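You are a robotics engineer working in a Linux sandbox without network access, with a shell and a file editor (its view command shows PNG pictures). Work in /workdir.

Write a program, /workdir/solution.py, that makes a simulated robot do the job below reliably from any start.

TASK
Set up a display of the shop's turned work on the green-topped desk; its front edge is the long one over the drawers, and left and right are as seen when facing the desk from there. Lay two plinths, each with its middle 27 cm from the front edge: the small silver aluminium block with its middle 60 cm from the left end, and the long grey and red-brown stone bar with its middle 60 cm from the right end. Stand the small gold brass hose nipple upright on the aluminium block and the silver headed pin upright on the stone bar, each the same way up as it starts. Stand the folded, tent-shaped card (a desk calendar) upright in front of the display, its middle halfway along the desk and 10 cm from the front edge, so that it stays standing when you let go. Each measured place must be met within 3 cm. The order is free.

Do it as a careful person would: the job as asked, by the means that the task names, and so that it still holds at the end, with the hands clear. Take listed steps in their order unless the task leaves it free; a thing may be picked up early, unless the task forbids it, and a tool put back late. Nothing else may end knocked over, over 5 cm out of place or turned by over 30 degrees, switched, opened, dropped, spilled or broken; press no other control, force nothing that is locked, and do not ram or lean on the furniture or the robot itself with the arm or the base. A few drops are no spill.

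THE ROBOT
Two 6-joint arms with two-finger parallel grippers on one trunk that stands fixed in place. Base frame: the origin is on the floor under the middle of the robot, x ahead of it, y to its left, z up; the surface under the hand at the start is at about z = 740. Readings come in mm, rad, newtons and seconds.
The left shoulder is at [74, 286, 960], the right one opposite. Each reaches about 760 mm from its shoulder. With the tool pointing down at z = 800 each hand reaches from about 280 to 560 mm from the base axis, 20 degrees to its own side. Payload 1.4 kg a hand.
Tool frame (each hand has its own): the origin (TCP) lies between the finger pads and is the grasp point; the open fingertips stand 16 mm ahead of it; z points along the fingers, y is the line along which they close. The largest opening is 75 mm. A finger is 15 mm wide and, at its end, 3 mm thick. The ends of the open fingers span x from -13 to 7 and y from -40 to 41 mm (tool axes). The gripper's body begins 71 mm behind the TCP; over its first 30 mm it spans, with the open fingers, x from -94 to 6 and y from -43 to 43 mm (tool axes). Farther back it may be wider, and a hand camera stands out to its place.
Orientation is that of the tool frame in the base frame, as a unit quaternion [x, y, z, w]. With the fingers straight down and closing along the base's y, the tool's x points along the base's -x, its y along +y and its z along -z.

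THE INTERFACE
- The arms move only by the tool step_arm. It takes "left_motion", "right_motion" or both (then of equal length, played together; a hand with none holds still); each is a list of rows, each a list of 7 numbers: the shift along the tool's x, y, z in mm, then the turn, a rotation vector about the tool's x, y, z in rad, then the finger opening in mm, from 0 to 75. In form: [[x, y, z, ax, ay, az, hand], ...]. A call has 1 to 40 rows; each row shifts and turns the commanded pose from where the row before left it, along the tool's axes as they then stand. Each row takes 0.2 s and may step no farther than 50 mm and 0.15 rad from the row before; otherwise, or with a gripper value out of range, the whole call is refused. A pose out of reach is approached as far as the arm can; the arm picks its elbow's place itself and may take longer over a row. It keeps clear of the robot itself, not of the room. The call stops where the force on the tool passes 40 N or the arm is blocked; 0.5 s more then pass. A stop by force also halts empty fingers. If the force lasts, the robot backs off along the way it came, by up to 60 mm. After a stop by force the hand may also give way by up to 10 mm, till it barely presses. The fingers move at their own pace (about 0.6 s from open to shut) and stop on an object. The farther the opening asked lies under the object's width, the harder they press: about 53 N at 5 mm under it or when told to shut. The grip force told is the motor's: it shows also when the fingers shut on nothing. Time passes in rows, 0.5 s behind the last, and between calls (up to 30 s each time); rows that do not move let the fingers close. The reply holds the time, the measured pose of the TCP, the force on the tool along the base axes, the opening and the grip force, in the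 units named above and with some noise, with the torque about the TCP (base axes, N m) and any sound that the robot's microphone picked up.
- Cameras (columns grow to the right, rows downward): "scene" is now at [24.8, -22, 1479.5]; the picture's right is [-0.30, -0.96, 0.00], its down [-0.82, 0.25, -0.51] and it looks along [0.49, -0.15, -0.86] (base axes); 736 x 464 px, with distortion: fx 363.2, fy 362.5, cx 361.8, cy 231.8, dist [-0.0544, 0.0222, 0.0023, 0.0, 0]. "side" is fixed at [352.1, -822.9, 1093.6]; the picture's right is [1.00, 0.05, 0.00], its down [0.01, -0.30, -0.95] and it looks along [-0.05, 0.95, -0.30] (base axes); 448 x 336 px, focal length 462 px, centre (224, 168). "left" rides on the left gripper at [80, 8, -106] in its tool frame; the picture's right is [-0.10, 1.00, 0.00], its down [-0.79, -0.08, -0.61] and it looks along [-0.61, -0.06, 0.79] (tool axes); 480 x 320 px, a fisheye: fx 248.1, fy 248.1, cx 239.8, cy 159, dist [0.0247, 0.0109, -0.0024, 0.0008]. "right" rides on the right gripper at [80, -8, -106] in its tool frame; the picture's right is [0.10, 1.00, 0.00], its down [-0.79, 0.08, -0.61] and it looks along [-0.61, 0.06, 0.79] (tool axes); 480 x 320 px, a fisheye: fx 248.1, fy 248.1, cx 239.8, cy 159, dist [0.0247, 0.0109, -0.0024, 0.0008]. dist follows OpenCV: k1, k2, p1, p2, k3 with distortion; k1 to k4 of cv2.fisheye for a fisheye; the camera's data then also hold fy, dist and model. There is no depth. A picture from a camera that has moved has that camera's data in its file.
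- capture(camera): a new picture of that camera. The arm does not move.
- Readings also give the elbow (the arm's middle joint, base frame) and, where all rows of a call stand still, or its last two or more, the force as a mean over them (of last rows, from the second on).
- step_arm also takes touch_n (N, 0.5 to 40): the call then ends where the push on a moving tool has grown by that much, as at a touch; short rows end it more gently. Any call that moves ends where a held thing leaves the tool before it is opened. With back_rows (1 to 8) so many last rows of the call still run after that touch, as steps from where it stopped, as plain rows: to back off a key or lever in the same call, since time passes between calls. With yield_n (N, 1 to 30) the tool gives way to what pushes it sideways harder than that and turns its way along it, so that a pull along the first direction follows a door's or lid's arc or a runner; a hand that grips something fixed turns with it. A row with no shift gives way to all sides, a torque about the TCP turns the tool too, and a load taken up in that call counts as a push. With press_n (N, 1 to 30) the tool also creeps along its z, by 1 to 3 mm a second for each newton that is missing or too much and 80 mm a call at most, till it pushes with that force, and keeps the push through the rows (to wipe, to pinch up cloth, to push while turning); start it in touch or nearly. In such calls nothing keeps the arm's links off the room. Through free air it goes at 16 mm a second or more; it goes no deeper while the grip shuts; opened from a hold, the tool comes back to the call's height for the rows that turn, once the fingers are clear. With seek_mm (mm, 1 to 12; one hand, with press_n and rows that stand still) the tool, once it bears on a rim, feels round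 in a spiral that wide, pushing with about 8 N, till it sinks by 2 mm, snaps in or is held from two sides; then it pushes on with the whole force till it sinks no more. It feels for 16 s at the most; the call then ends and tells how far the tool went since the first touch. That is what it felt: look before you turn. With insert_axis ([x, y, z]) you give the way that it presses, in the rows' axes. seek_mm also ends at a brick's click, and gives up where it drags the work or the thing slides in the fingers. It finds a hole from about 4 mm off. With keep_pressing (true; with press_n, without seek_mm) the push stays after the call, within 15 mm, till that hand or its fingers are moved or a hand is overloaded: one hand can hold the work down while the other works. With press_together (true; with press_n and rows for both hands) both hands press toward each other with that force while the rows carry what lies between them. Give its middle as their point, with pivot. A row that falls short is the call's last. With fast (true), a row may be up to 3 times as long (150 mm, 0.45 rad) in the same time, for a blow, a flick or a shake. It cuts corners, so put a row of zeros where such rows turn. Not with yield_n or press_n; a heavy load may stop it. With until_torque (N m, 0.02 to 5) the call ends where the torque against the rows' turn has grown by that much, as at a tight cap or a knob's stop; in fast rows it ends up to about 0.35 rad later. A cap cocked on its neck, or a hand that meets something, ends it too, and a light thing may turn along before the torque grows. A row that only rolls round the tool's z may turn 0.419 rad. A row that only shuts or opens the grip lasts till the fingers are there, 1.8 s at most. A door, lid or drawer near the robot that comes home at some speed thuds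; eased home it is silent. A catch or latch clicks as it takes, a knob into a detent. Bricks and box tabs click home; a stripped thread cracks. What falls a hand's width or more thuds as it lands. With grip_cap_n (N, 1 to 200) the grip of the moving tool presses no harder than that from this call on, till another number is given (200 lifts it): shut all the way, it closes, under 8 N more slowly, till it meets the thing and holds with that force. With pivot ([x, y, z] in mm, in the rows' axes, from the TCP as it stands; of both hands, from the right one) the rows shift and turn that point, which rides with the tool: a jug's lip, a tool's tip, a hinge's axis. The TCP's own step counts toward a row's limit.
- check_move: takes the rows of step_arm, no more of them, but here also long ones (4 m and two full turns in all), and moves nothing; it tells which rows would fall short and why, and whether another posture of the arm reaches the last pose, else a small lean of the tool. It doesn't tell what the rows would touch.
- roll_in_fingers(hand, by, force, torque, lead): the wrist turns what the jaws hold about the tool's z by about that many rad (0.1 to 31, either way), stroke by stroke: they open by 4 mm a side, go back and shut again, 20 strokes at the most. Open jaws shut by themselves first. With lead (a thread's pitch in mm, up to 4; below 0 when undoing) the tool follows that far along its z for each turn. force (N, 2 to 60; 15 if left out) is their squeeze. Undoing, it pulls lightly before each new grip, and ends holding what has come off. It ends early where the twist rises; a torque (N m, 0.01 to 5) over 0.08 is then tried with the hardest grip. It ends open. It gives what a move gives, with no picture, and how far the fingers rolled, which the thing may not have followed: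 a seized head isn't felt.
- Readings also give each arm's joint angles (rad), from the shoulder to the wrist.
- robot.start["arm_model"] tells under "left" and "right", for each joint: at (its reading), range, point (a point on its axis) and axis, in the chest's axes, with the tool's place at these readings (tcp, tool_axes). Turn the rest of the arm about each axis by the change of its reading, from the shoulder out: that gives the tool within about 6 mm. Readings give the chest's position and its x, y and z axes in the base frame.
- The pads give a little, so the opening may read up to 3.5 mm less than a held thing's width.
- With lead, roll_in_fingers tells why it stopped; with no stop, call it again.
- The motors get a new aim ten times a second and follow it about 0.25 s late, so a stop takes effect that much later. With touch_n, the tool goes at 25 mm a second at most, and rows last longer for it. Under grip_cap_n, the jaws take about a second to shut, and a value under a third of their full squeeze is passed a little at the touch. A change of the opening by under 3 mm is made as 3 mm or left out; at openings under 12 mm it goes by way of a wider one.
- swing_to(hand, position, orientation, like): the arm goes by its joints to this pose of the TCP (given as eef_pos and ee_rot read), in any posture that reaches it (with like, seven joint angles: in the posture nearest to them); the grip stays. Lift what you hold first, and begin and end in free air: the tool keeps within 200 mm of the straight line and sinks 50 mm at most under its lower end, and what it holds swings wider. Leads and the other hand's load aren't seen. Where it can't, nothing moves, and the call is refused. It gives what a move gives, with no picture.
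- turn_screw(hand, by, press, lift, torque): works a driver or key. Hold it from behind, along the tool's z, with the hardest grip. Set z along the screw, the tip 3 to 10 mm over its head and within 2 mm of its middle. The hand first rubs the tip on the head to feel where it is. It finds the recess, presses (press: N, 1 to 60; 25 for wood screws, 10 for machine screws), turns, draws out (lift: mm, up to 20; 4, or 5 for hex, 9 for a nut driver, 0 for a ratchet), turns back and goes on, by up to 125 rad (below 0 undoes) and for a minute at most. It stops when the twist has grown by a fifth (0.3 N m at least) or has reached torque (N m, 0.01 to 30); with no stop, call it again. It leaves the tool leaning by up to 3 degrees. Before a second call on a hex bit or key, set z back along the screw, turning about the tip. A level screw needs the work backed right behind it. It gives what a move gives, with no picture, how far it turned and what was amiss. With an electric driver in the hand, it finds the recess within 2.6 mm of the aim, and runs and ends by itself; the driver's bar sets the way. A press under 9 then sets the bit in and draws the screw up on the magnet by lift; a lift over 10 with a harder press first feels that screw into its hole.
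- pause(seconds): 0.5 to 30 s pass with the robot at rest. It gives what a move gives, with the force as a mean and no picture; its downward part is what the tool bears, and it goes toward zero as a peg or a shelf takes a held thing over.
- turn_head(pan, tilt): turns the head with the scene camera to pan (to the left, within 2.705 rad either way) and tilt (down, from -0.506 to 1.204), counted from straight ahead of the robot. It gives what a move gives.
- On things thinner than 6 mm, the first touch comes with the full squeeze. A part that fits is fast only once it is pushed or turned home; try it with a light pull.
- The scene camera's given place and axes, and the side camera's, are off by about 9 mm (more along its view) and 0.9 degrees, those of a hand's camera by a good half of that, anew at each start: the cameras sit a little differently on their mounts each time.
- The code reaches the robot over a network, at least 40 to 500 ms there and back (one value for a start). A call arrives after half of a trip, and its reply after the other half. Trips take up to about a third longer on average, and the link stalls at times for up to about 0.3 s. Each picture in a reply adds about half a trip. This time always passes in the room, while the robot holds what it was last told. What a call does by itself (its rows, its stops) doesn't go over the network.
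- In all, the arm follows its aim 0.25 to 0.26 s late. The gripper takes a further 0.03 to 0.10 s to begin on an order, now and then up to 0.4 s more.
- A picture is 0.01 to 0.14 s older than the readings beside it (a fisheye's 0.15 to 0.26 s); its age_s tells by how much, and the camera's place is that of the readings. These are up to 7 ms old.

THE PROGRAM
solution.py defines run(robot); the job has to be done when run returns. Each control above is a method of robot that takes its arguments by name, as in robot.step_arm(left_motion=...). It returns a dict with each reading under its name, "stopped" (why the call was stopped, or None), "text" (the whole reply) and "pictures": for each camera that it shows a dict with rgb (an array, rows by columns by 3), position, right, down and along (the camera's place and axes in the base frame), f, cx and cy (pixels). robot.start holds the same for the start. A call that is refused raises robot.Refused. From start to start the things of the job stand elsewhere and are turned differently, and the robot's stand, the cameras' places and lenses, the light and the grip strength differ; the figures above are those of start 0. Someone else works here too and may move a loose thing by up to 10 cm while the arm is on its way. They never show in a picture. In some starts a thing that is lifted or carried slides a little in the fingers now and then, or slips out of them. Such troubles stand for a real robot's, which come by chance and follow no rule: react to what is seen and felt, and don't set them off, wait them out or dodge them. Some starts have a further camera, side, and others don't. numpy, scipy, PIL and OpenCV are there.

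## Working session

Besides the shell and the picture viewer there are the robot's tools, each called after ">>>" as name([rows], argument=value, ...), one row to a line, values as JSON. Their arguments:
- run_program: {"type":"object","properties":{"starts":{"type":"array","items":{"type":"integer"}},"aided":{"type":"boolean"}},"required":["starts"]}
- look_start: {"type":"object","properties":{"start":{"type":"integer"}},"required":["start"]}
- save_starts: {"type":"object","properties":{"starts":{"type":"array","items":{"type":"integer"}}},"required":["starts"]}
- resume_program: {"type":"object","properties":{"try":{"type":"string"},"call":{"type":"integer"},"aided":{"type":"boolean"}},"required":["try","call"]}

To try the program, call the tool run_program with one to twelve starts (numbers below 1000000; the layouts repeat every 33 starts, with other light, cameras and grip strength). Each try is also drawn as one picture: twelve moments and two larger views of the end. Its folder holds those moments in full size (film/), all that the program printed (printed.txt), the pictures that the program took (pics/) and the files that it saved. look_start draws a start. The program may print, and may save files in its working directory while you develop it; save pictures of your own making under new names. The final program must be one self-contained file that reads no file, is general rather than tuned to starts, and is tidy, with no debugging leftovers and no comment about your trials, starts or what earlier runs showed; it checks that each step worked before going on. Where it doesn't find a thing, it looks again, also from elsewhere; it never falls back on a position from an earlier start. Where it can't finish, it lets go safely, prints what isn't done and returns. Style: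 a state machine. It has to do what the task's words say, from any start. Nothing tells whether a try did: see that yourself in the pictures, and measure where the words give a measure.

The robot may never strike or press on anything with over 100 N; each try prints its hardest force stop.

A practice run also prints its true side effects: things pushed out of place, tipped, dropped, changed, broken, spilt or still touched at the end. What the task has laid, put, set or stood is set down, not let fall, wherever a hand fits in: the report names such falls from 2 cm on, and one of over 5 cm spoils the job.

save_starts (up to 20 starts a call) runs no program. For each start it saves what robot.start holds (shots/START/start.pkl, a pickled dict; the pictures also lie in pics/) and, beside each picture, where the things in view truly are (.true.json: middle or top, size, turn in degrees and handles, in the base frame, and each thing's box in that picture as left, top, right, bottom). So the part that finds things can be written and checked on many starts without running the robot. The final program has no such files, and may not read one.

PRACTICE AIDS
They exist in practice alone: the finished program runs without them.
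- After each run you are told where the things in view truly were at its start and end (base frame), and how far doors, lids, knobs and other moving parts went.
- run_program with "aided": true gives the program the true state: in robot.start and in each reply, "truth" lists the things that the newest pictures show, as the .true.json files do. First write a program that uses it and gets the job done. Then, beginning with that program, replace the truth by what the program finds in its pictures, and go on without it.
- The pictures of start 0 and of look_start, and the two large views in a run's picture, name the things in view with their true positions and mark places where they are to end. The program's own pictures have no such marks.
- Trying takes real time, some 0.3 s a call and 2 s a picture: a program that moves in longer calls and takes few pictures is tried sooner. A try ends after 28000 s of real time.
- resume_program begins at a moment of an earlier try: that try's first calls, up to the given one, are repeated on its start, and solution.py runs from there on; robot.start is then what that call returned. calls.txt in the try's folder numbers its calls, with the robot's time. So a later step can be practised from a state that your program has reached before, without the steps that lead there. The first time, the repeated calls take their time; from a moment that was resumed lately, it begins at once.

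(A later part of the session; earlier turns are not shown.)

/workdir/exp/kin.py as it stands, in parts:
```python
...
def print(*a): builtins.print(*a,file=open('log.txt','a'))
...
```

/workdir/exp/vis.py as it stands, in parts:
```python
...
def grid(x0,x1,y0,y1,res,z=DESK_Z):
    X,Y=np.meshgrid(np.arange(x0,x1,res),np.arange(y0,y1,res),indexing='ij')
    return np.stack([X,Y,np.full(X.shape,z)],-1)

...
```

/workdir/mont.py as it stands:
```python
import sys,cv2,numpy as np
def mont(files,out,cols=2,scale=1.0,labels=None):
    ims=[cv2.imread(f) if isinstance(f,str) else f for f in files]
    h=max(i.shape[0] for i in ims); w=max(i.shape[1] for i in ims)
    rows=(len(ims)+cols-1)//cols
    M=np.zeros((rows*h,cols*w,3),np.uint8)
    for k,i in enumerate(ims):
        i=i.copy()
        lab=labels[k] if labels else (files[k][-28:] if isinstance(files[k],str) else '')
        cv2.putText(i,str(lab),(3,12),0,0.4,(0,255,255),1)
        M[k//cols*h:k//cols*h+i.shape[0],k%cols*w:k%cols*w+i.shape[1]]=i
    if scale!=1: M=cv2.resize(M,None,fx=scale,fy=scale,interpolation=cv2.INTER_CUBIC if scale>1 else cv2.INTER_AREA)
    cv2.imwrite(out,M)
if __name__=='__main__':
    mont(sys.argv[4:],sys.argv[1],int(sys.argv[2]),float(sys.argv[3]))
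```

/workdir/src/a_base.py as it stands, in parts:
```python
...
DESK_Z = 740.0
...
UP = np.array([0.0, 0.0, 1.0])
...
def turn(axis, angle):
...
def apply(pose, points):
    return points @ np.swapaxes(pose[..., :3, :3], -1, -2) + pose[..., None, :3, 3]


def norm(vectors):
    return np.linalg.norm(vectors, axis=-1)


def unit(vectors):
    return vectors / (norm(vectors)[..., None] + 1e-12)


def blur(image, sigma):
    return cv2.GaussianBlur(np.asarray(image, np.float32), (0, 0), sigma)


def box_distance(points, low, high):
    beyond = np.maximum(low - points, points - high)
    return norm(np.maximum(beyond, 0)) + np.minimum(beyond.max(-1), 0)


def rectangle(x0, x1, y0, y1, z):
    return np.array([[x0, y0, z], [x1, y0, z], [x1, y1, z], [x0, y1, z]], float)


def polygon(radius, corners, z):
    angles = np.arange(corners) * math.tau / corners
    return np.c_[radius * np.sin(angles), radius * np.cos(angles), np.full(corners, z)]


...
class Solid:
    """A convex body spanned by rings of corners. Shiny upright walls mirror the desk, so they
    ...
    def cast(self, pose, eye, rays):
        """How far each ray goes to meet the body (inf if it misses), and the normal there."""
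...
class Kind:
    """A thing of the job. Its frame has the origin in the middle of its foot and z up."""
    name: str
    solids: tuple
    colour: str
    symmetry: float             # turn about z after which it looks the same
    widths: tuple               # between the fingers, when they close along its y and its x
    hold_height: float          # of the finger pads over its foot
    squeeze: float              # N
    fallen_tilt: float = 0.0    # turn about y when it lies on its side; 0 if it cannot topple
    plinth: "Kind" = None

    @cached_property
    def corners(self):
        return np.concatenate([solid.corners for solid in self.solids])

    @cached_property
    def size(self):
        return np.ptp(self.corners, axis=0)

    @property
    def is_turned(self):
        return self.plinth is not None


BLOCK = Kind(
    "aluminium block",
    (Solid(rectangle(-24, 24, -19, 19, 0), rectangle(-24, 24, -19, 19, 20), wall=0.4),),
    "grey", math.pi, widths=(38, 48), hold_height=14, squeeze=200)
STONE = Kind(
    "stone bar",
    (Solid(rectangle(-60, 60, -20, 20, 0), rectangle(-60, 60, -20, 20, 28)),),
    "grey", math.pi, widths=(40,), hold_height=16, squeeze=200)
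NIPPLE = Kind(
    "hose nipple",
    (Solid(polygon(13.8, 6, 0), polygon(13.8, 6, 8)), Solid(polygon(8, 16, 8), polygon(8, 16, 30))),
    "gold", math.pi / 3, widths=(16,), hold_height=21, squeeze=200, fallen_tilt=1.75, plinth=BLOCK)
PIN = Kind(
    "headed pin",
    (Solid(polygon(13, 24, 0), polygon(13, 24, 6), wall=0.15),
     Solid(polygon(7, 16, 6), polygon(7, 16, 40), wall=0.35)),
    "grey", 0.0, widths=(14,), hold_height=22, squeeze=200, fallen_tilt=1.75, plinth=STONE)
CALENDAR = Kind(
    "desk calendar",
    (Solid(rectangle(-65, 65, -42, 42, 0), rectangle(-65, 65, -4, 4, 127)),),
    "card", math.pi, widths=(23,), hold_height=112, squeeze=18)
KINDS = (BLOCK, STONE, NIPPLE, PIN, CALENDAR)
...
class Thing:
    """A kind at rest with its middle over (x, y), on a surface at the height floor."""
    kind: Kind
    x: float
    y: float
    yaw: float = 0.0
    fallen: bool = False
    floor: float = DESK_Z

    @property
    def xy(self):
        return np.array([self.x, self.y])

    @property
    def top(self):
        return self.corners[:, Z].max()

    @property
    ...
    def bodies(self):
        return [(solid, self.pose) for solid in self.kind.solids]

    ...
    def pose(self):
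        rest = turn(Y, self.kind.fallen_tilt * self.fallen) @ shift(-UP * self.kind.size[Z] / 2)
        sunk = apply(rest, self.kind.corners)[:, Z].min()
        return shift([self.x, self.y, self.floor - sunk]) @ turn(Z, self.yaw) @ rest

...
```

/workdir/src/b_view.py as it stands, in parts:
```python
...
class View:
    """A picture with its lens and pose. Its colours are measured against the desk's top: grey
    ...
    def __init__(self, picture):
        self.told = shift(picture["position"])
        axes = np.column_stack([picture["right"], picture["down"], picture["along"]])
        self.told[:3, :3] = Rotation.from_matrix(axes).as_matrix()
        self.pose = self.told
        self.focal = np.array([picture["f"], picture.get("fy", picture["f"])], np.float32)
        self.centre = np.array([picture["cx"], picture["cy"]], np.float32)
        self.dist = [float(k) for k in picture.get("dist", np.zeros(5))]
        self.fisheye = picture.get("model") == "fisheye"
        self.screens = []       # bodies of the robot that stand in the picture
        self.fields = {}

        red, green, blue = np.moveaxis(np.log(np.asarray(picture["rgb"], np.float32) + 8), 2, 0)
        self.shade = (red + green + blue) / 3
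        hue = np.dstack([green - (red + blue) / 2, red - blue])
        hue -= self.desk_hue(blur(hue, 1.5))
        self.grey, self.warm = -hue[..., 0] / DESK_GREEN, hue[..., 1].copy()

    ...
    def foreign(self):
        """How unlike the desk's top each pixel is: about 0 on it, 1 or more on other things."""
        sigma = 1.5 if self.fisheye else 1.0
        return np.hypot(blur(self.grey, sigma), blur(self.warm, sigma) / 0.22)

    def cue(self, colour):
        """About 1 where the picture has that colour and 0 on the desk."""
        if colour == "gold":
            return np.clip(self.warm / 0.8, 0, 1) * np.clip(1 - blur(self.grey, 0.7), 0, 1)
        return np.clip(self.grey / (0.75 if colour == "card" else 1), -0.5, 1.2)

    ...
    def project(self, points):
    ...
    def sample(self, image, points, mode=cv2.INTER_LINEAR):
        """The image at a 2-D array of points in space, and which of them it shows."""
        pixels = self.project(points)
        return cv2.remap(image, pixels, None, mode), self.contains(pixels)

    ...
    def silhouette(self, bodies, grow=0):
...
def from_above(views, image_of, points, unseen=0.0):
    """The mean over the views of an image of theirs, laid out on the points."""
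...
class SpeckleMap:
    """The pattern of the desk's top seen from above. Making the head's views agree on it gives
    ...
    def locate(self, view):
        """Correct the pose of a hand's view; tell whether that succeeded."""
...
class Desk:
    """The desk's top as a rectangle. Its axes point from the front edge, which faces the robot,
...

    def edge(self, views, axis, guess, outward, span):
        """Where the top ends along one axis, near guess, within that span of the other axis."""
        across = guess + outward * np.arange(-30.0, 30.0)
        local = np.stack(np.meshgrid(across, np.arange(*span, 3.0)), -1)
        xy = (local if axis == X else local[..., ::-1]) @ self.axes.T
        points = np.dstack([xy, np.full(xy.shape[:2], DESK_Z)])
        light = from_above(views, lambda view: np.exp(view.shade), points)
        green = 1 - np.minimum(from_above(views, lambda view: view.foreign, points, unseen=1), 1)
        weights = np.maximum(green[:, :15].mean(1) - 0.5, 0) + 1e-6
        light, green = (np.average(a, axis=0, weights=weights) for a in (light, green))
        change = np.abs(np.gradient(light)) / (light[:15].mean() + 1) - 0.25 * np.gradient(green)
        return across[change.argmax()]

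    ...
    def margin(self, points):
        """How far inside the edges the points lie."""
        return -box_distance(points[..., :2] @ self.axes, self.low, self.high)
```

View /workdir/tmp/a.png

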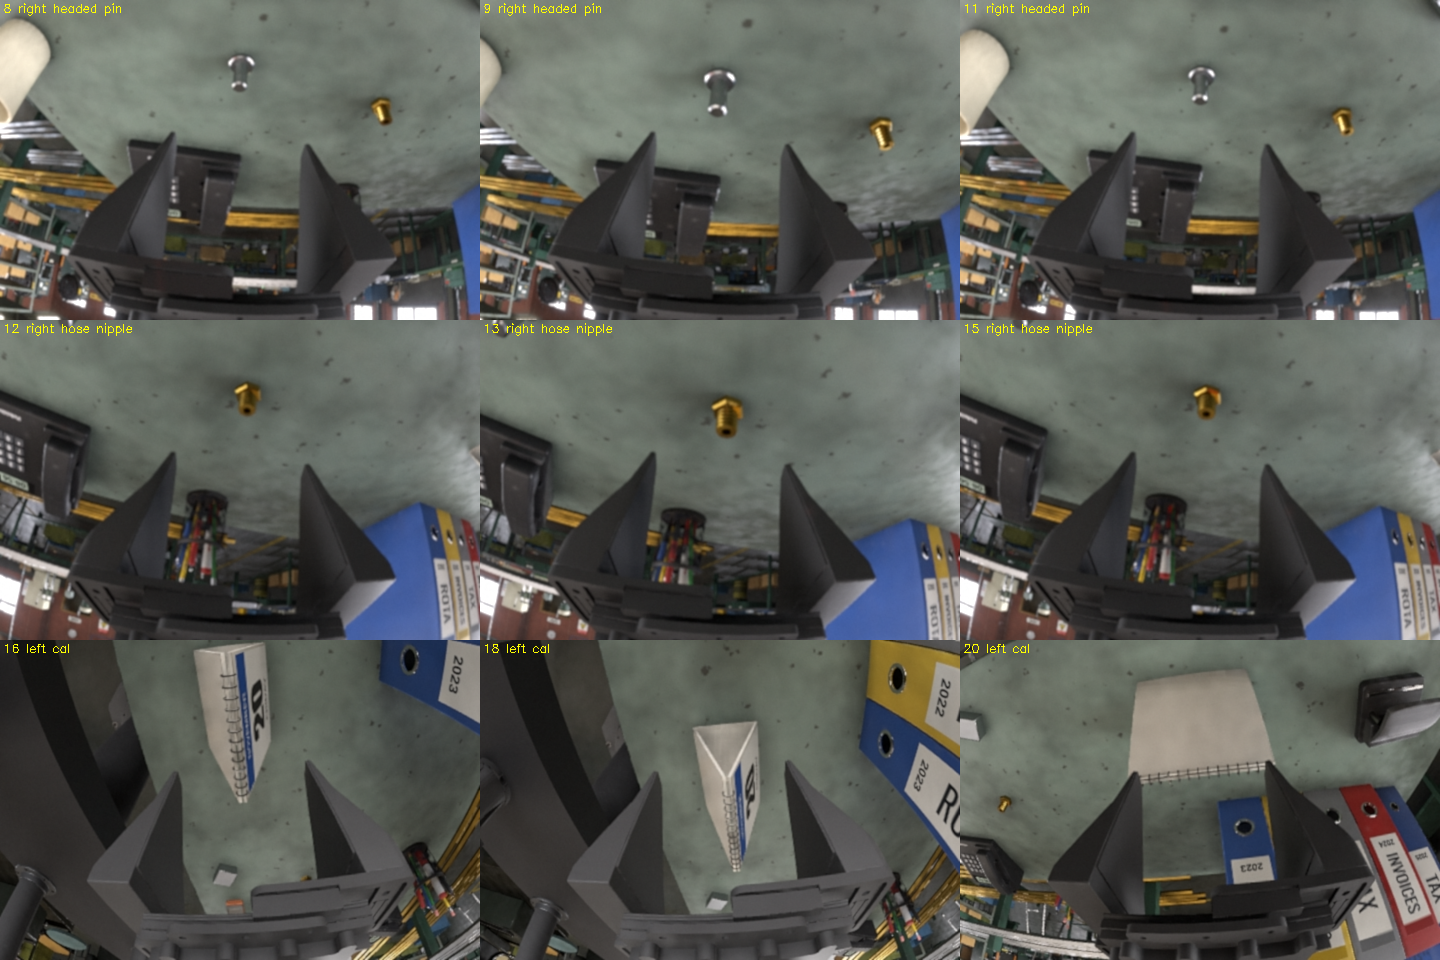

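```bash
cd /workdir; cat > dev.py <<'E'
import sys,pickle,time,glob,os; sys.path[:0]=['/workdir']
def source(upto='z'):
    return ''.join(open(f).read() for f in sorted(glob.glob('/workdir/src/?_*.py')) if os.path.basename(f)[0]<=upto)
open('/workdir/tmp/sol.py','w').write(source())
sys.path.insert(0,'/workdir/tmp')
from sol import *
import sol
from mont import mont
np.set_printoptions(precision=2,suppress=True,linewidth=170)
TN={BLOCK:'aluminium block',STONE:'oil stone',NIPPLE:'hose nipple',PIN:'headed pin',CALENDAR:'desk calendar'}
def true_thing(T,k):
    t=T[TN[k]]
    return Thing(k,t['centre'][0],t['centre'][1],math.radians(t['yaw'])+(math.pi/2 if k is NIPPLE else 0),t['tilt']>45,t['foot_top_z'][0])
def crop(view,img,centre,half,size=160):
    u,v=view.project(np.array(centre,float))
    M=np.float32([[size/2/half,0,size/2-u*size/2/half],[0,size/2/half,size/2-v*size/2/half]])
    return cv2.warpAffine(img,M,(size,size),flags=cv2.INTER_CUBIC),M
def g8(a,lo=0,hi=1): return cv2.cvtColor((np.clip((a-lo)/(hi-lo),0,1)*255).astype(np.uint8),cv2.COLOR_GRAY2BGR)
E
cat > tmp/t.py <<'E'
from dev import *
ims=[[],[],[],[]]
for f in sorted(glob.glob('runs/00[456]*/log.pkl')):
    L=pickle.load(open(f,'rb'))
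    S=[l for l in L if l['tag']=='survey']; V=[View(l['pic']) for l in S]; SpeckleMap(V)
    for j,k in enumerate((PIN,BLOCK)):
        c=S[3]['T'][TN[k]]['centre']
        ims[2*j].append(crop(V[3],S[3]['pic']['rgb'][...,::-1].copy(),c,20,140)[0]); ims[2*j+1].append(crop(V[3],g8(V[3].grey,-.5,1.5),c,20,140)[0])
mont(sum(ims,[]),'tmp/a.png',10)
E
PYTHONPATH=. python tmp/t.py
```

```text
Traceback (most recent call last):
  File "/workdir/tmp/t.py", line 1, in <module>
    from dev import *
  File "/workdir/dev.py", line 6, in <module>
    from sol import *
  File "/workdir/tmp/sol.py", line 15, in <module>
    import cv2
ModuleNotFoundError: No module named 'cv2'
```

View /workdir/tmp/a.png

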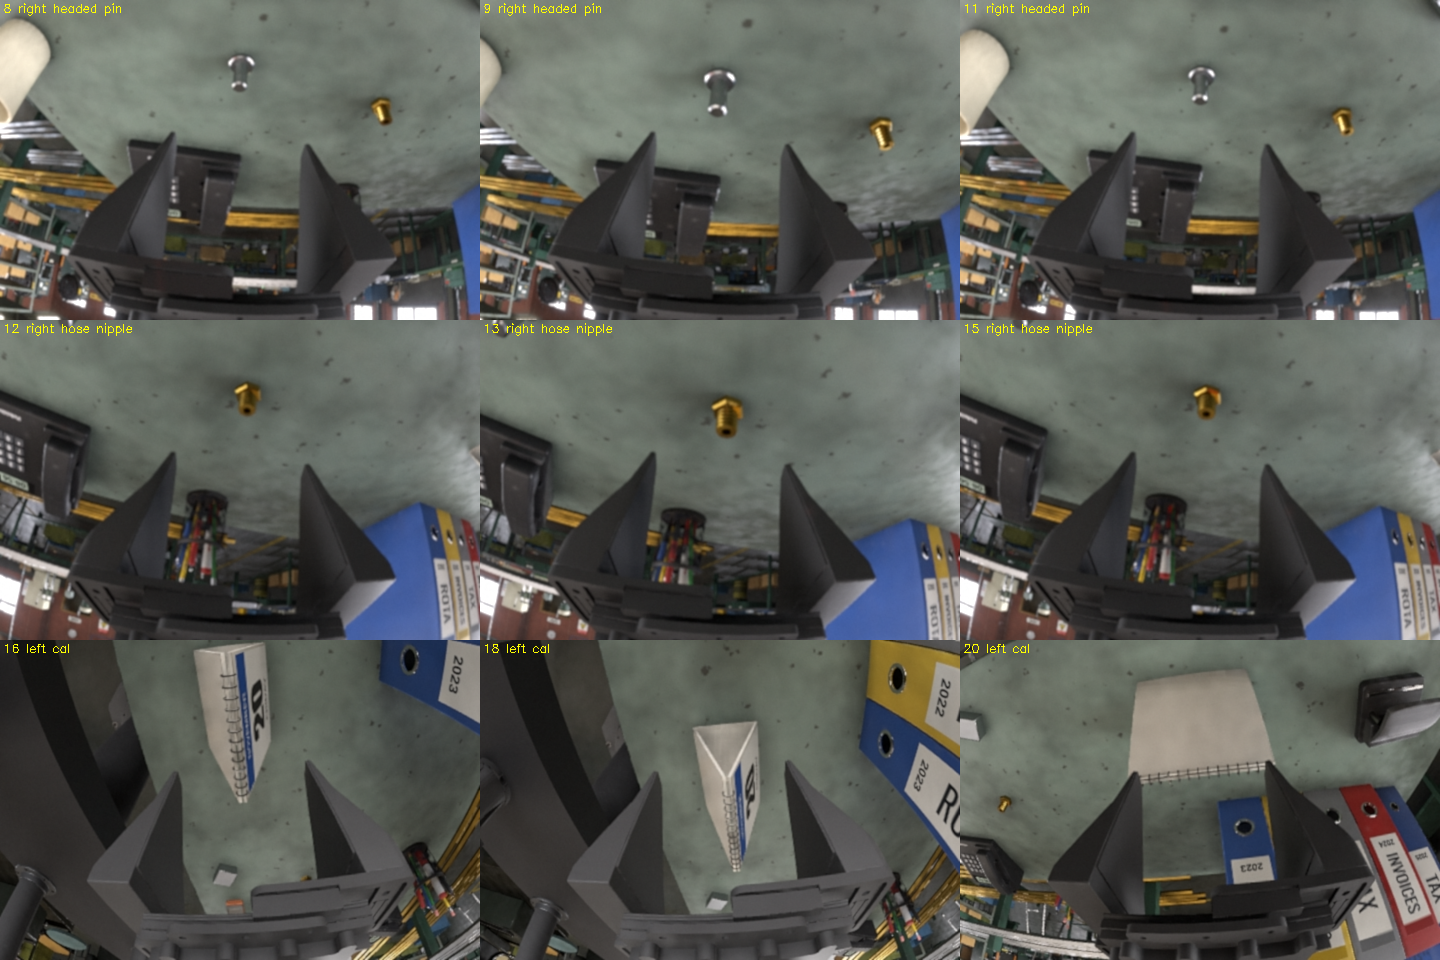

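```bash
cd /workdir; mv dev.py tmp/dev.py; rm tmp/a.png; python tmp/t.py
```

```text
(no output)
```

View /workdir/tmp/a.png

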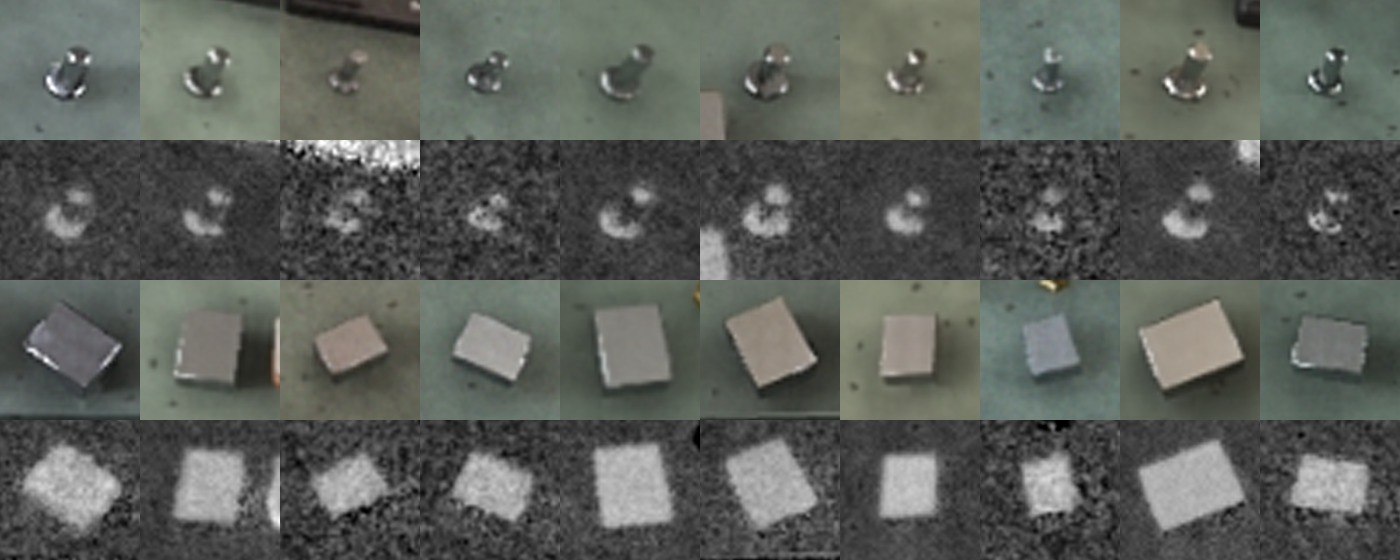

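```bash
cd /workdir; cat > src/c_find.py <<'E'
# ---------------------------------------------------------------- finding the things

def first_hit(bodies, eye, points):
    """How far the rays through the points go to meet one of the bodies, the normal there, and
    the share of its own colour that the body shows there."""
    rays = unit(points - eye)
    depths, normals = map(np.array, zip(*(solid.cast(pose, eye, rays) for solid, pose in bodies)))
    nearest = depths.argmin(0), np.arange(len(rays))
    depth, normal = depths[nearest], normals[nearest]
    wall = np.array([solid.wall for solid, _ in bodies])[nearest[0]]
    met = np.isfinite(depth)
    return depth, normal * met[:, None], np.where(normal[:, Z] > 0.5, 1, wall) * met


class Evidence:
    """What one view says about a thing near a guessed place, given the things round it."""

    def __init__(self, view, guess, others, tolerance):
        self.view = view
        pixel = norm(guess.pose[:3, 3] - view.eye) / view.focal[0]
        sigma = max(tolerance / pixel, 1.2 if view.fisheye else 0.6)
        self.reach = (1.5 * sigma + 0.4) * pixel

        def order(thing):
            return -thing.floor, norm(thing.xy - view.eye[:2])

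        before = [body for other in others if order(other) < order(guess) for body in other.bodies]
        beside = [body for other in others for body in other.bodies]
        shown = ~view.silhouette(before + view.screens, 3 if view.fisheye else 1)
        self.field = blur(np.dstack([view.cue(guess.kind.colour), view.shade,
                                     shown, ~view.silhouette(beside)]), sigma)

    def weigh(self, thing, offsets):
        """For each offset of the thing: how well steps in colour and in brightness agree with
        its edges, from 0 to about 1, and the share of its edges that is in sight."""
        eye, solids = self.view.eye, thing.kind.solids
        points = apply(thing.pose, np.concatenate([solid.edge_points for solid in solids]))
        along = np.concatenate([solid.edge_directions for solid in solids]) @ thing.pose[:3, :3].T
        across = unit(np.cross(points - eye, along))
        probes = np.concatenate([points, points + 0.4 * across, points - 0.4 * across])
        depth, normal, share = (np.split(a, 3) for a in first_hit(thing.bodies, eye, probes))
        edge = (depth[0] > norm(points - eye) - 0.5) & (norm(normal[1] - normal[2]) > 0.7)
        step = (share[1] - share[2])[edge]

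        (a, a_inside), (b, b_inside) = (
            self.view.sample(self.field, (points + side * across)[edge] + offsets[:, None])
            for side in (self.reach, -self.reach))
        shown = a[..., 2] * b[..., 2] * (a_inside & b_inside)
        plain = shown * (a[..., 3] * b[..., 3] if thing.kind.colour != "gold" else 1)
        colour = (plain * (a[..., 0] - b[..., 0])) @ step / (step @ step)
        light = (shown * np.minimum(np.abs(a[..., 1] - b[..., 1]) / 0.25, 1)).mean(1)
        return 0.6 * colour + 0.4 * light, 0.6 * plain @ step ** 2 / (step @ step) + 0.4 * shown.mean(1)


def fit(views, guess, others, reach, swing=math.pi):
    """The pose within reach and swing of the guess that the views bear out best, and its score."""
    kind = guess.kind
    swing = min(swing, (math.tau if guess.fallen else kind.symmetry) / 2)
    for pace in (max(2.0, kind.size.max() / 30), 0.7):
        evidence = [Evidence(view, guess, others, pace / 2) for view in views]
        ticks = np.arange(-round(reach / pace), round(reach / pace) + 1) * pace
        offsets = np.array([(x, y, 0) for x in ticks for y in ticks])
        turn_pace = 3 * pace / kind.size.max()
        trials = []
        for yaw in np.linspace(-swing, swing, 2 * round(swing / turn_pace) + 1):
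            thing = replace(guess, yaw=guess.yaw + yaw)
            agreement, shown = np.sum([item.weigh(thing, offsets) for item in evidence], axis=0)
            scores = agreement / np.maximum(shown, max(0.35, 0.8 * shown.max()))
            x, y = thing.xy + offsets[scores.argmax(), :2]
            trials.append(replace(thing, x=x, y=y, score=scores.max()))
        guess = max(trials, key=lambda trial: trial.score)
        reach, swing = 1.5 * pace, min(swing, turn_pace)
    return guess


def likely_places(views, kind, desk, others, count=4):
    """Where the desk shows a patch of the kind's colour and size."""
    known = [body for other in others for body in other.bodies]
    points = desk.grid.points + UP * kind.size[Z] / 2

    def colour(view):
        return view.cue(kind.colour) * ~view.silhouette(known, 2) * view.silhouette(desk.bodies(kind))

    patches = from_above(views, colour, points)
    sigma = kind.size.mean() / 4 / desk.grid.cell
    blobs = blur(patches, sigma) - 1.5 * blur(patches, 2.5 * sigma)
    peaks = (blobs == ndimage.maximum_filter(blobs, 9)) & (desk.margin(points) > 0)
    return points[peaks][np.argsort(-blobs[peaks])[:count], :2]


E
python - <<'E'
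import re
s=open('/workdir/src/a_base.py').read()
s=s.replace('''    """A kind at rest with its middle over (x, y), on a surface at the height floor."""''','''    """A kind at rest with its middle over (x, y), on a surface at the height floor. The score
    tells how well the pictures bear that out."""''')
s=s.replace("    floor: float = DESK_Z\n","    floor: float = DESK_Z\n    score: float = 0.0\n")
open('/workdir/src/a_base.py','w').write(s)
s=open('/workdir/src/b_view.py').read()
s=s.replace("        self.fields = {}\n","")
s=re.sub(r"    def field\(self.*?\n\n","",s,flags=re.S,count=1)
open('/workdir/src/b_view.py','w').write(s)
E
cat > tmp/t.py <<'E'
from dev import *
for f in sorted(glob.glob('runs/00[456]*/log.pkl')):
    L=pickle.load(open(f,'rb'))
    S=[l for l in L if l['tag']=='survey']; V=[View(l['pic']) for l in S]; M=SpeckleMap(V)
    out=[]
    for k in KINDS:
        t=true_thing(S[3]['T'],k); t0=time.time()
        r=fit(V,replace(t,x=t.x+7,y=t.y-8,yaw=0.3),[],max(16,k.size.max()/4))
        sym=k.symmetry or 1e-9
        out.append(f"{(r.xy-t.xy).round(0)} {np.degrees((r.yaw-t.yaw+sym/2)%sym-sym/2):.0f} s{r.score:.2f} {time.time()-t0:.1f}s")
    print(f[5:15],' | '.join(out))
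    if '005' in f:
        for i,k in [(8,PIN),(9,PIN),(10,PIN),(11,PIN),(12,NIPPLE),(13,NIPPLE),(14,NIPPLE),(15,NIPPLE),(16,CALENDAR),(18,CALENDAR),(20,CALENDAR)]:
            v=View(L[i]['pic']); ok=M.locate(v); t=true_thing(L[i]['T'],k)
            r=fit([v],replace(t,x=t.x+7,y=t.y-8,yaw=0.3),[],16); sym=k.symmetry or 1e-9
            r2=fit([v],replace(t,fallen=True),[],16)
            print(i,ok,(r.xy-t.xy).round(1),f"{np.degrees((r.yaw-t.yaw+sym/2)%sym-sym/2):.0f} s{r.score:.2f} fallen {r2.score:.2f}")
E
python tmp/t.py
```

```text
004_start0 [ 1. -1.] -2 s0.74 0.4s | [-1.  1.] 0 s0.78 0.5s | [2. 0.] 8 s0.77 0.1s | [-0.  0.] -0 s0.56 0.0s | [ 1. -1.] 0 s0.76 0.6s
004_start1 [-0.  1.] -1 s0.78 0.4s | [-1.  1.] 0 s0.75 0.4s | [2. 0.] -24 s0.73 0.1s | [-0.  1.] -0 s0.59 0.0s | [0. 1.] -1 s0.65 0.6s
004_start2 [ 0. -1.] -2 s0.75 0.4s | [-0.  1.] 0 s0.69 0.4s | [3. 1.] 1 s0.77 0.1s | [1. 1.] 0 s0.55 0.0s | [ 1. -0.] 1 s0.75 0.6s
005_start7 [ 0. -1.] 4 s0.79 0.4s | [-1.  1.] 0 s0.77 0.4s | [ 2. -1.] -28 s0.74 0.1s | [0. 0.] 0 s0.61 0.0s | [ 2. -0.] 1 s0.81 0.6s
8 True [-1.  -0.7] 0 s0.67 fallen 0.48
9 True [-1.  -0.7] 0 s0.71 fallen 0.42
10 True [-1.  -0.7] 0 s0.69 fallen 0.36
11 True [-1.  -1.3] 0 s0.68 fallen 0.48
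12 True [2.3 0. ] -6 s0.78 fallen 0.71
13 True [ 1.6 -0.7] 1 s0.79 fallen 0.64
14 True [ 0.9 -0.7] -6 s0.78 fallen 0.53
15 True [1.7 0. ] 16 s0.80 fallen 0.74
16 True [ 1.3 -0. ] -1 s0.80 fallen 0.79
18 True [2.  0.7] -1 s0.73 fallen 0.74
20 True [ 2. -0.] -1 s0.81 fallen 0.81
006_start3 [-0. -1.] 1 s0.81 0.4s | [-2.  1.] 0 s0.70 0.5s | [ 0. -1.] 1 s0.77 0.1s | [-0.  1.] -0 s0.58 0.0s | [ 1. -0.] 0 s0.78 0.7s
006_start4 [ 1. -1.] -1 s0.79 0.4s | [0. 1.] -1 s0.76 0.4s | [2. 0.] -5 s0.77 0.1s | [0. 0.] 0 s0.64 0.0s | [3. 1.] -1 s0.73 0.6s
006_start5 [0. 0.] 0 s0.79 0.4s | [-0.  1.] -1 s0.75 0.4s | [ 2. -1.] 8 s0.79 0.1s | [-0.  1.] 0 s0.57 0.0s | [2. 1.] 1 s0.74 0.6s
006_start6 [-0. -1.] -1 s0.75 0.4s | [-1.  1.] 0 s0.74 0.4s | [2. 0.] 2 s0.76 0.1s | [-0.  1.] 0 s0.56 0.0s | [2. 1.] -1 s0.79 0.6s
006_start8 [ 0. -1.] 1 s0.80 0.4s | [-0.  0.] 0 s0.76 0.4s | [ 0. -1.] 2 s0.79 0.1s | [-0. -1.] -0 s0.65 0.0s | [ 2. -1.] 0 s0.77 0.6s
006_start9 [-0.  0.] -3 s0.76 0.4s | [-0.  1.] 0 s0.79 0.4s | [2. 0.] 16 s0.78 0.1s | [-1.  1.] -0 s0.55 0.0s | [ 1. -0.] 0 s0.78 0.6s
```

```bash
cd /workdir; python - <<'E'
s=open('/workdir/src/c_find.py').read()
s=s[:s.index('def likely_places')]+'''def likely_places(views, kind, desk, others, count=4):
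    """Where the desk shows patches of about the kind's colour and size."""
    known = [body for other in others for body in other.bodies]
    points = desk.grid.points + UP * kind.size[Z] / 2

    def colour(view):
        return view.cue(kind.colour) * (view.silhouette(desk.bodies) & ~view.silhouette(known, 2))

    patches = from_above(views, colour, points)
    sigma = kind.size.mean() / 4 / desk.grid.cell
    blobs = blur(patches, sigma)
    blobs -= ndimage.grey_opening(blobs, int(1.6 * kind.size.mean() / desk.grid.cell))
    blobs -= blur(patches, 2.5 * sigma)
    peaks = (blobs == ndimage.maximum_filter(blobs, int(8 * sigma))) & (desk.margin(points) > 0)
    return points[peaks][np.argsort(-blobs[peaks])[:count], :2]


'''
open('/workdir/src/c_find.py','w').write(s)
s=open('/workdir/src/b_view.py').read()
s=s.replace('''    def edge(self, views''','''    @cached_property
    def bodies(self):
        extent = np.c_[self.low + 5, self.high - 5].ravel()
        return [(Solid(rectangle(*extent, DESK_Z - 1), rectangle(*extent, DESK_Z)), turn(Z, self.yaw))]

    def edge(self, views''')
open('/workdir/src/b_view.py','w').write(s)
s=open('/workdir/src/a_base.py').read()
s=s.replace("(Solid(polygon(13.8, 6, 0), polygon(13.8, 6, 8)), Solid(polygon(8, 16, 8), polygon(8, 16, 30))),","(Solid(polygon(13.8, 6, 0), polygon(13.8, 6, 8), wall=0.5),\n     Solid(polygon(8, 16, 8), polygon(8, 16, 30))),")
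open('/workdir/src/a_base.py','w').write(s)
E
cat > tmp/t.py <<'E'
from dev import *
for f in sorted(glob.glob('runs/00[456]*/log.pkl')):
    L=pickle.load(open(f,'rb'))
    S=[l for l in L if l['tag']=='survey']; V=[View(l['pic']) for l in S]; M=SpeckleMap(V); D=Desk(V)
    out=[]; others=[]
    for k in (CALENDAR,STONE,BLOCK,NIPPLE,PIN):
        t=true_thing(S[3]['T'],k); t0=time.time()
        C=likely_places(V,k,D,others)
        R=[fit(V,Thing(k,*c),others,max(16,k.size.max()/4)) for c in C]
        out.append(' '.join(f"{r.score:.2f}"[1:]+(f"*{norm(c-t.xy):.0f}" if norm(r.xy-t.xy)<5 else '') for r,c in zip(R,C)))
        others.append(t)
    print(f[5:15],' | '.join(out))
E
python tmp/t.py
```

```text
004_start0 .76*10 .37 .34 .35 | .35 .78*37 .78*31 .55 | .57 .20 .75*6 .53 | .86*5 .54 .40 .47 | .60 .29 .55 .68
004_start1 .31 .48 .31 .29 | .45 .75*30 .50 .52 | .50 .20 .77*6 .60 | .84*2 .55 .51 .47 | .57 .27 .69 .58*16
004_start2 .39 .75*18 .27 .51 | .34 .57 .69*31 .52 | .58 .18 .75*7 .28 | .87*3 .50 .50 .45 | .55 .28 .72 .54*17
005_start7 .81*16 .37 .36 .35 | .31 .75*41 .53 .51 | .58 .20 .79*6 .27 | .86*2 .56 .44 .45 | .33 .58 .67 .60*14
006_start3 .78*10 .26 .42 .31 | .36 .62*43 .71*33 .50 | .48 .17 .81*2 .26 | .89*1 .47 .42 .43 | .52 .28 .58*18 .63
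006_start4 .73*8 .33 .48 .32 | .38 .76*31 .55 .53 | .56 .22 .79*9 .24 | .91*2 .49 .46 .49 | .30 .56 .68 .63*10
006_start5 .31 .37 .50 .22 | .27 .75*31 .57 .54 | .53 .79*2 .23 .62 | .92*2 .53 .47 .39 | .53 .28 .57*15 .72
006_start6 .28 .35 .37 .79*30 | .37 .74*38 .40 .53 | .57 .75*9 .23 .29 | .87*2 .57 .31 .38 | .56 .30 .68 .55*14
006_start8 .38 .31 .33 .77*20 | .29 .76*37 .52 .50 | .47 .19 .80*6 .29 | .93*1 .53 .48 .45 | .52 .27 .65*14 .66
006_start9 .32 .78*25 .35 .52 | .42 .79*30 .53 .44 | .56 .21 .76*6 .56 | .87*5 .58 .55 .47 | .55 .30 .68 .55*15
```

```bash
cd /workdir; python - <<'E'
s=open('/workdir/src/c_find.py').read()
s=s[:s.index('def likely_places')]+'''def likely_places(views, kind, desk, others, count=4):
    """Where the desk shows patches of the kind's colour that are not part of anything bulkier."""
    points = desk.grid.points + UP * kind.size[Z] / 2
    unexplained = {view: desk.showing(view, others) for view in views}
    covered = from_above(views, lambda view: view.foreign * unexplained[view], points) > 0.45
    width = (np.median(kind.size) + 24 * (not kind.is_turned) + 8) / desk.grid.cell
    bulky = cv2.morphologyEx(covered.astype(np.uint8), cv2.MORPH_CLOSE, disc(3))
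    bulky = cv2.dilate(cv2.erode(bulky, disc(width)), disc(width + 4))
    patches = from_above(views, lambda view: view.cue(kind.colour) * unexplained[view], points)
    sigma = kind.size.mean() / 3 / desk.grid.cell
    blobs = blur(patches * (1 - bulky) - 0.5 * bulky, sigma)
    peaks = (blobs == ndimage.maximum_filter(blobs, int(6 * sigma))) & (desk.margin(points) > 0)
    return points[peaks][np.argsort(-blobs[peaks])[:count], :2]


def isolation(views, thing, desk, others):
    """The share of the thing's surroundings that is bare desk."""
    rings = [view.foreign[view.silhouette(thing.bodies, 8) & desk.showing(view, others + [thing])]
             for view in views]
    return np.mean(np.concatenate(rings + [[0]]) < 0.45)


'''
open('/workdir/src/c_find.py','w').write(s)
s=open('/workdir/src/b_view.py').read()
s=s.replace('''    def edge(self, views''','''    def showing(self, view, things):
        """The pixels that would show the bare top if nothing but these things stood on it."""
        bodies = [body for thing in things for body in thing.bodies] + view.screens
        return view.silhouette(self.bodies) & ~view.silhouette(bodies, 5 if view.fisheye else 2)

    def edge(self, views''')
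open('/workdir/src/b_view.py','w').write(s)
s=open('/workdir/src/a_base.py').read()
s=s.replace('''def box_distance''','''def disc(diameter):
    return cv2.getStructuringElement(cv2.MORPH_ELLIPSE, (int(diameter) | 1,) * 2)


def box_distance''')
open('/workdir/src/a_base.py','w').write(s)
E
sed -i 's/f"{r.score:.2f}"\[1:\]/f"{r.score*isolation(V,r,D,others):.2f}"[1:]/' tmp/t.py; python tmp/t.py
```

```text
004_start0 .35 .76*14 .35 .37 | .78*3 .34 .21 .08 | .73*2 .23 .07 .15 | .30 .34 .25 .27 | .24 .07 .56*13 .09
004_start1 .26 .30 .29 .35 | .74*4 .33 .23 .10 | .77*2 .31 .16 .08 | .84*2 .12 .09 .29 | .26 .07 .13 .07
004_start2 .39 .75*10 .27 .32 | .69*3 .31 .40 .17 | .75*4 .33 .25 .26 | .87*3 .09 .20 .08 | .26 .52*14 .09 .07
005_start7 .37 .81*13 .36 .40 | .77*4 .30 .10 .23 | .79*4 .27 .27 .25 | .07 .08 .09 .10 | .27 .60*11 .21 .08
006_start3 .29 .77*14 .26 .32 | .71*7 .35 .30 .22 | .81*2 .27 .10 .22 | .89*1 .35 .30 .09 | .25 .04 .58*18 .10
006_start4 .30 .73*7 .32 .31 | .75*5 .37 .21 .08 | .79*4 .25 .24 .08 | .91*2 .16 .25 .29 | .24 .63*6 .05 .13
006_start5 .30 .35 .30 .15 | .74*8 .27 .38 .20 | .79*2 .21 .23 .09 | .92*2 .34 .29 .25 | .22 .07 .13 .57*9
006_start6 .35 .62*10 .28 .36 | .74*11 .38 .36 .22 | .28 .72*5 .23 .12 | .87*2 .25 .31 .28 | .24 .55*14 .10 .14
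006_start8 .32 .77*8 .36 .32 | .72*4 .29 .33 .20 | .80*5 .33 .29 .22 | .93*1 .05 .08 .08 | .23 .65*14 .20 .05
006_start9 .32 .78*10 .32 .34 | .79*7 .23 .35 .10 | .76*5 .33 .11 .26 | .36 .18 .29 .10 | .27 .07 .13 .09
```

```bash
cd /workdir; cat > tmp/t2.py <<'E'
from dev import *
ims=[]
for f in ('runs/004_start1','runs/006_start9'):
    L=pickle.load(open(f+'/log.pkl','rb'))
    S=[l for l in L if l['tag']=='survey']; V=[View(l['pic']) for l in S]; M=SpeckleMap(V); D=Desk(V)
    P=D.grid.points+UP*15
    for fn in (lambda v:v.foreign, lambda v:v.cue('grey'), lambda v:v.cue('gold')):
        ims.append(g8(from_above(V,lambda v:fn(v)*D.showing(v,[]),P))[::-1,::-1].copy())
mont(ims,'tmp/a.png',3)
E
python tmp/t2.py
```

```text
(no output)
```

View /workdir/tmp/a.png

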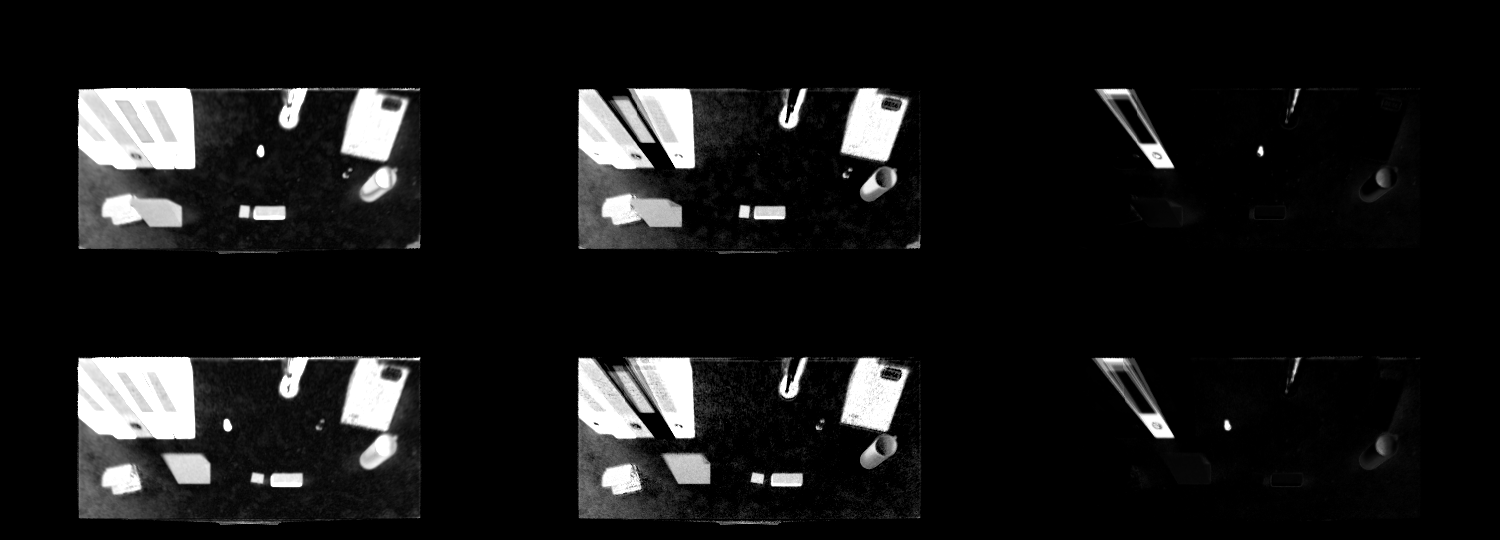

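```bash
cd /workdir; python - <<'E'
s=open('/workdir/src/c_find.py').read()
s=s[:s.index('def likely_places')]+'''def likely_places(views, kind, desk, others, count=16):
    """Where the desk shows patches of the kind's colour and size, the most distinct first."""
    points, size = desk.grid.points + UP * kind.size[Z] / 2, kind.size.mean()
    unexplained = {view: desk.showing(view, others) for view in views}
    covered = from_above(views, lambda view: view.foreign * unexplained[view], points) > 0.5
    width = (np.median(kind.size) + 32) / desk.grid.cell
    bulky = cv2.dilate(cv2.erode(covered.astype(np.uint8), disc(width)), disc(1.4 * width))
    patches = from_above(views, lambda view: view.cue(kind.colour) * unexplained[view], points)
    blobs = blur(patches * (1 - bulky), size / 4 / desk.grid.cell)
    blobs -= ndimage.grey_opening(blobs, int(2 * size / desk.grid.cell))
    blobs[desk.margin(points) < 12] = 0
    for _ in range(count):
        best = points[np.unravel_index(blobs.argmax(), blobs.shape)]
        yield best[:2].astype(float)
        blobs[norm(points - best) < 1.5 * kind.search_reach] = 0


def isolation(views, thing, desk, others):
    """The share of the thing's surroundings that is bare desk, where no known thing is."""
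    rings = [view.foreign[view.silhouette(thing.bodies, 8) & desk.showing(view, others + [thing])]
             for view in views]
    return np.mean(np.concatenate(rings + [np.zeros(50)]) < 0.5)


def recognise(views, guess, desk, others):
    """The best fit near the guess, standing or toppled. A change between the two must be clear."""
    rests = [(guess.fallen, 1.0)] + [(not guess.fallen, 0.92)] * guess.kind.is_turned
    fits = [(fit(views, replace(guess, fallen=fallen), others, guess.kind.search_reach), trust)
            for fallen, trust in rests]
    best = max(fits, key=lambda item: item[0].score * item[1])[0]
    return replace(best, score=best.score * isolation(views, best, desk, others))


def find(views, kind, desk, others, hints):
    """Look for the kind where the hints expect it, then all over the desk. None if not found."""
    guesses = (Thing(kind, *xy) for xy in likely_places(views, kind, desk, others))
    found = []
    for guess in itertools.chain(hints, guesses):
        found.append(recognise(views, guess, desk, others))
        if found[-1].score > CERTAIN:
            break
    best = max(found, key=lambda thing: thing.score)
    return best if best.score > CREDIBLE else None


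'''
s=s.replace('''def first_hit''','''CREDIBLE, CERTAIN = 0.4, 0.62      # scores of a fit


def first_hit''',1)
open('/workdir/src/c_find.py','w').write(s)
s=open('/workdir/src/a_base.py').read()
s=s.replace('''    @property
    def is_turned''','''    @property
    def search_reach(self):
        return max(18.0, self.size.max() / 4)

    @property
    def is_turned''')
open('/workdir/src/a_base.py','w').write(s)
E
cat > tmp/t.py <<'E'
from dev import *
for f in sorted(glob.glob('runs/00[456]*/log.pkl')):
    L=pickle.load(open(f,'rb'))
    S=[l for l in L if l['tag']=='survey']; V=[View(l['pic']) for l in S]; M=SpeckleMap(V); D=Desk(V)
    out=[]; others=[]
    for k in (CALENDAR,STONE,BLOCK,NIPPLE,PIN):
        t=true_thing(S[3]['T'],k); t0=time.time()
        C=list(likely_places(V,k,D,others))
        rank=[i for i,c in enumerate(C) if abs(c-t.xy).max()<k.search_reach]
        r=find(V,k,D,others,[])
        out.append(f"{rank[:1]} "+(f"{r.score:.2f} {norm(r.xy-t.xy):.0f} {'F' if r.fallen else ''} {time.time()-t0:.1f}s" if r else 'None'))
        others.append(t)
    print(f[5:15],' | '.join(out))
E
python tmp/t.py
```

```text
004_start0 [1] 0.76 1  1.4s | [1] 0.78 1  1.0s | [2] 0.74 1  1.5s | [0] 0.86 1  0.8s | [9] 0.56 1  10.4s
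004_start1 [1] 0.54 2  10.4s | [0] 0.74 2  0.5s | [0] 0.77 1  0.6s | [0] 0.84 2  0.7s | [9] 0.58 1  10.6s
004_start2 [1] 0.75 2  1.4s | [0] 0.69 1  0.6s | [1] 0.75 1  1.1s | [0] 0.87 0  0.8s | [9] 0.53 1  10.7s
005_start7 [1] 0.81 2  1.5s | [0] 0.77 1  0.6s | [1] 0.79 1  1.1s | [0] 0.86 2  0.8s | [6] 0.60 0  10.4s
006_start3 [1] 0.77 1  1.4s | [0] 0.71 1  0.6s | [0] 0.81 1  0.6s | [0] 0.89 0  0.8s | [7] 0.58 1  10.9s
006_start4 [1] 0.73 2  1.7s | [0] 0.75 1  0.7s | [1] 0.79 1  1.1s | [0] 0.91 1  0.9s | [7] 0.63 1  5.4s
006_start5 [1] 0.69 2  1.5s | [0] 0.74 0  0.6s | [0] 0.79 0  0.6s | [0] 0.92 1  0.8s | [1] 0.57 1  10.8s
006_start6 [0] 0.63 2  0.8s | [0] 0.74 1  0.6s | [1] 0.73 1  1.0s | [0] 0.87 2  0.8s | [8] 0.55 1  10.6s
006_start8 [1] 0.77 2  1.5s | [0] 0.72 1  0.6s | [1] 0.80 1  1.0s | [0] 0.93 1  0.8s | [7] 0.65 1  5.2s
006_start9 [1] 0.78 1  1.4s | [0] 0.79 1  0.6s | [0] 0.76 0  0.6s | [0] 0.87 1  0.7s | [8] 0.55 1  10.2s
```

```bash
cd /workdir; python - <<'E'
s=open('/workdir/src/c_find.py').read()
s=s.replace('''    bulky = cv2.dilate(cv2.erode(covered.astype(np.uint8), disc(width)), disc(1.4 * width))
''','''    cores = cv2.erode(covered.astype(np.uint8), disc(width))
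    attached = ndimage.binary_propagation(cores, mask=covered).astype(np.uint8)
    bulky = np.maximum(cv2.dilate(cores, disc(width + 4)), 0.7 * cv2.dilate(attached, disc(5)))
''').replace("points) > 0.5\n","points) > 0.45\n").replace("0.4, 0.62 ","0.4, 0.52 ")
open('/workdir/src/c_find.py','w').write(s)
s=open('/workdir/src/b_view.py').read()
s=s.replace("self.low + 5, self.high - 5","self.low + 8, self.high - 15")
open('/workdir/src/b_view.py','w').write(s)
E
python tmp/t.py
```

```text
004_start0 [1] 0.76 1  1.4s | [1] 0.78 1  1.0s | [2] 0.74 1  1.4s | [0] 0.86 1  0.7s | [0] 0.56 1  0.8s
004_start1 [2] 0.54 1  1.9s | [0] 0.74 2  0.6s | [1] 0.77 1  0.9s | [0] 0.84 2  0.7s | [0] 0.58 1  0.7s
004_start2 [1] 0.75 2  1.3s | [0] 0.69 1  0.6s | [0] 0.75 1  0.6s | [0] 0.87 0  0.7s | [0] 0.53 1  0.8s
005_start7 [1] 0.81 2  1.4s | [0] 0.77 1  0.6s | [0] 0.79 1  0.6s | [0] 0.86 2  0.7s | [0] 0.60 0  0.7s
006_start3 [1] 0.78 1  1.3s | [0] 0.71 1  0.5s | [0] 0.81 1  0.5s | [0] 0.89 0  0.7s | [7] 0.58 1  5.0s
006_start4 [1] 0.73 2  1.3s | [0] 0.75 1  0.6s | [0] 0.79 1  0.6s | [0] 0.91 1  0.8s | [0] 0.63 1  0.8s
006_start5 [1] 0.69 2  1.4s | [0] 0.74 0  0.6s | [0] 0.79 0  0.6s | [0] 0.92 1  0.7s | [0] 0.57 1  0.8s
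006_start6 [] 0.46 473  10.1s | [0] 0.74 1  0.6s | [1] 0.73 1  1.0s | [0] 0.87 2  0.8s | [7] 0.55 1  5.2s
006_start8 [1] 0.77 2  1.4s | [0] 0.72 1  0.6s | [0] 0.80 1  0.6s | [0] 0.93 1  0.8s | [0] 0.65 1  0.8s
006_start9 [1] 0.78 2  1.4s | [0] 0.79 1  0.6s | [0] 0.76 0  0.6s | [0] 0.87 1  0.8s | [0] 0.55 1  0.8s
```

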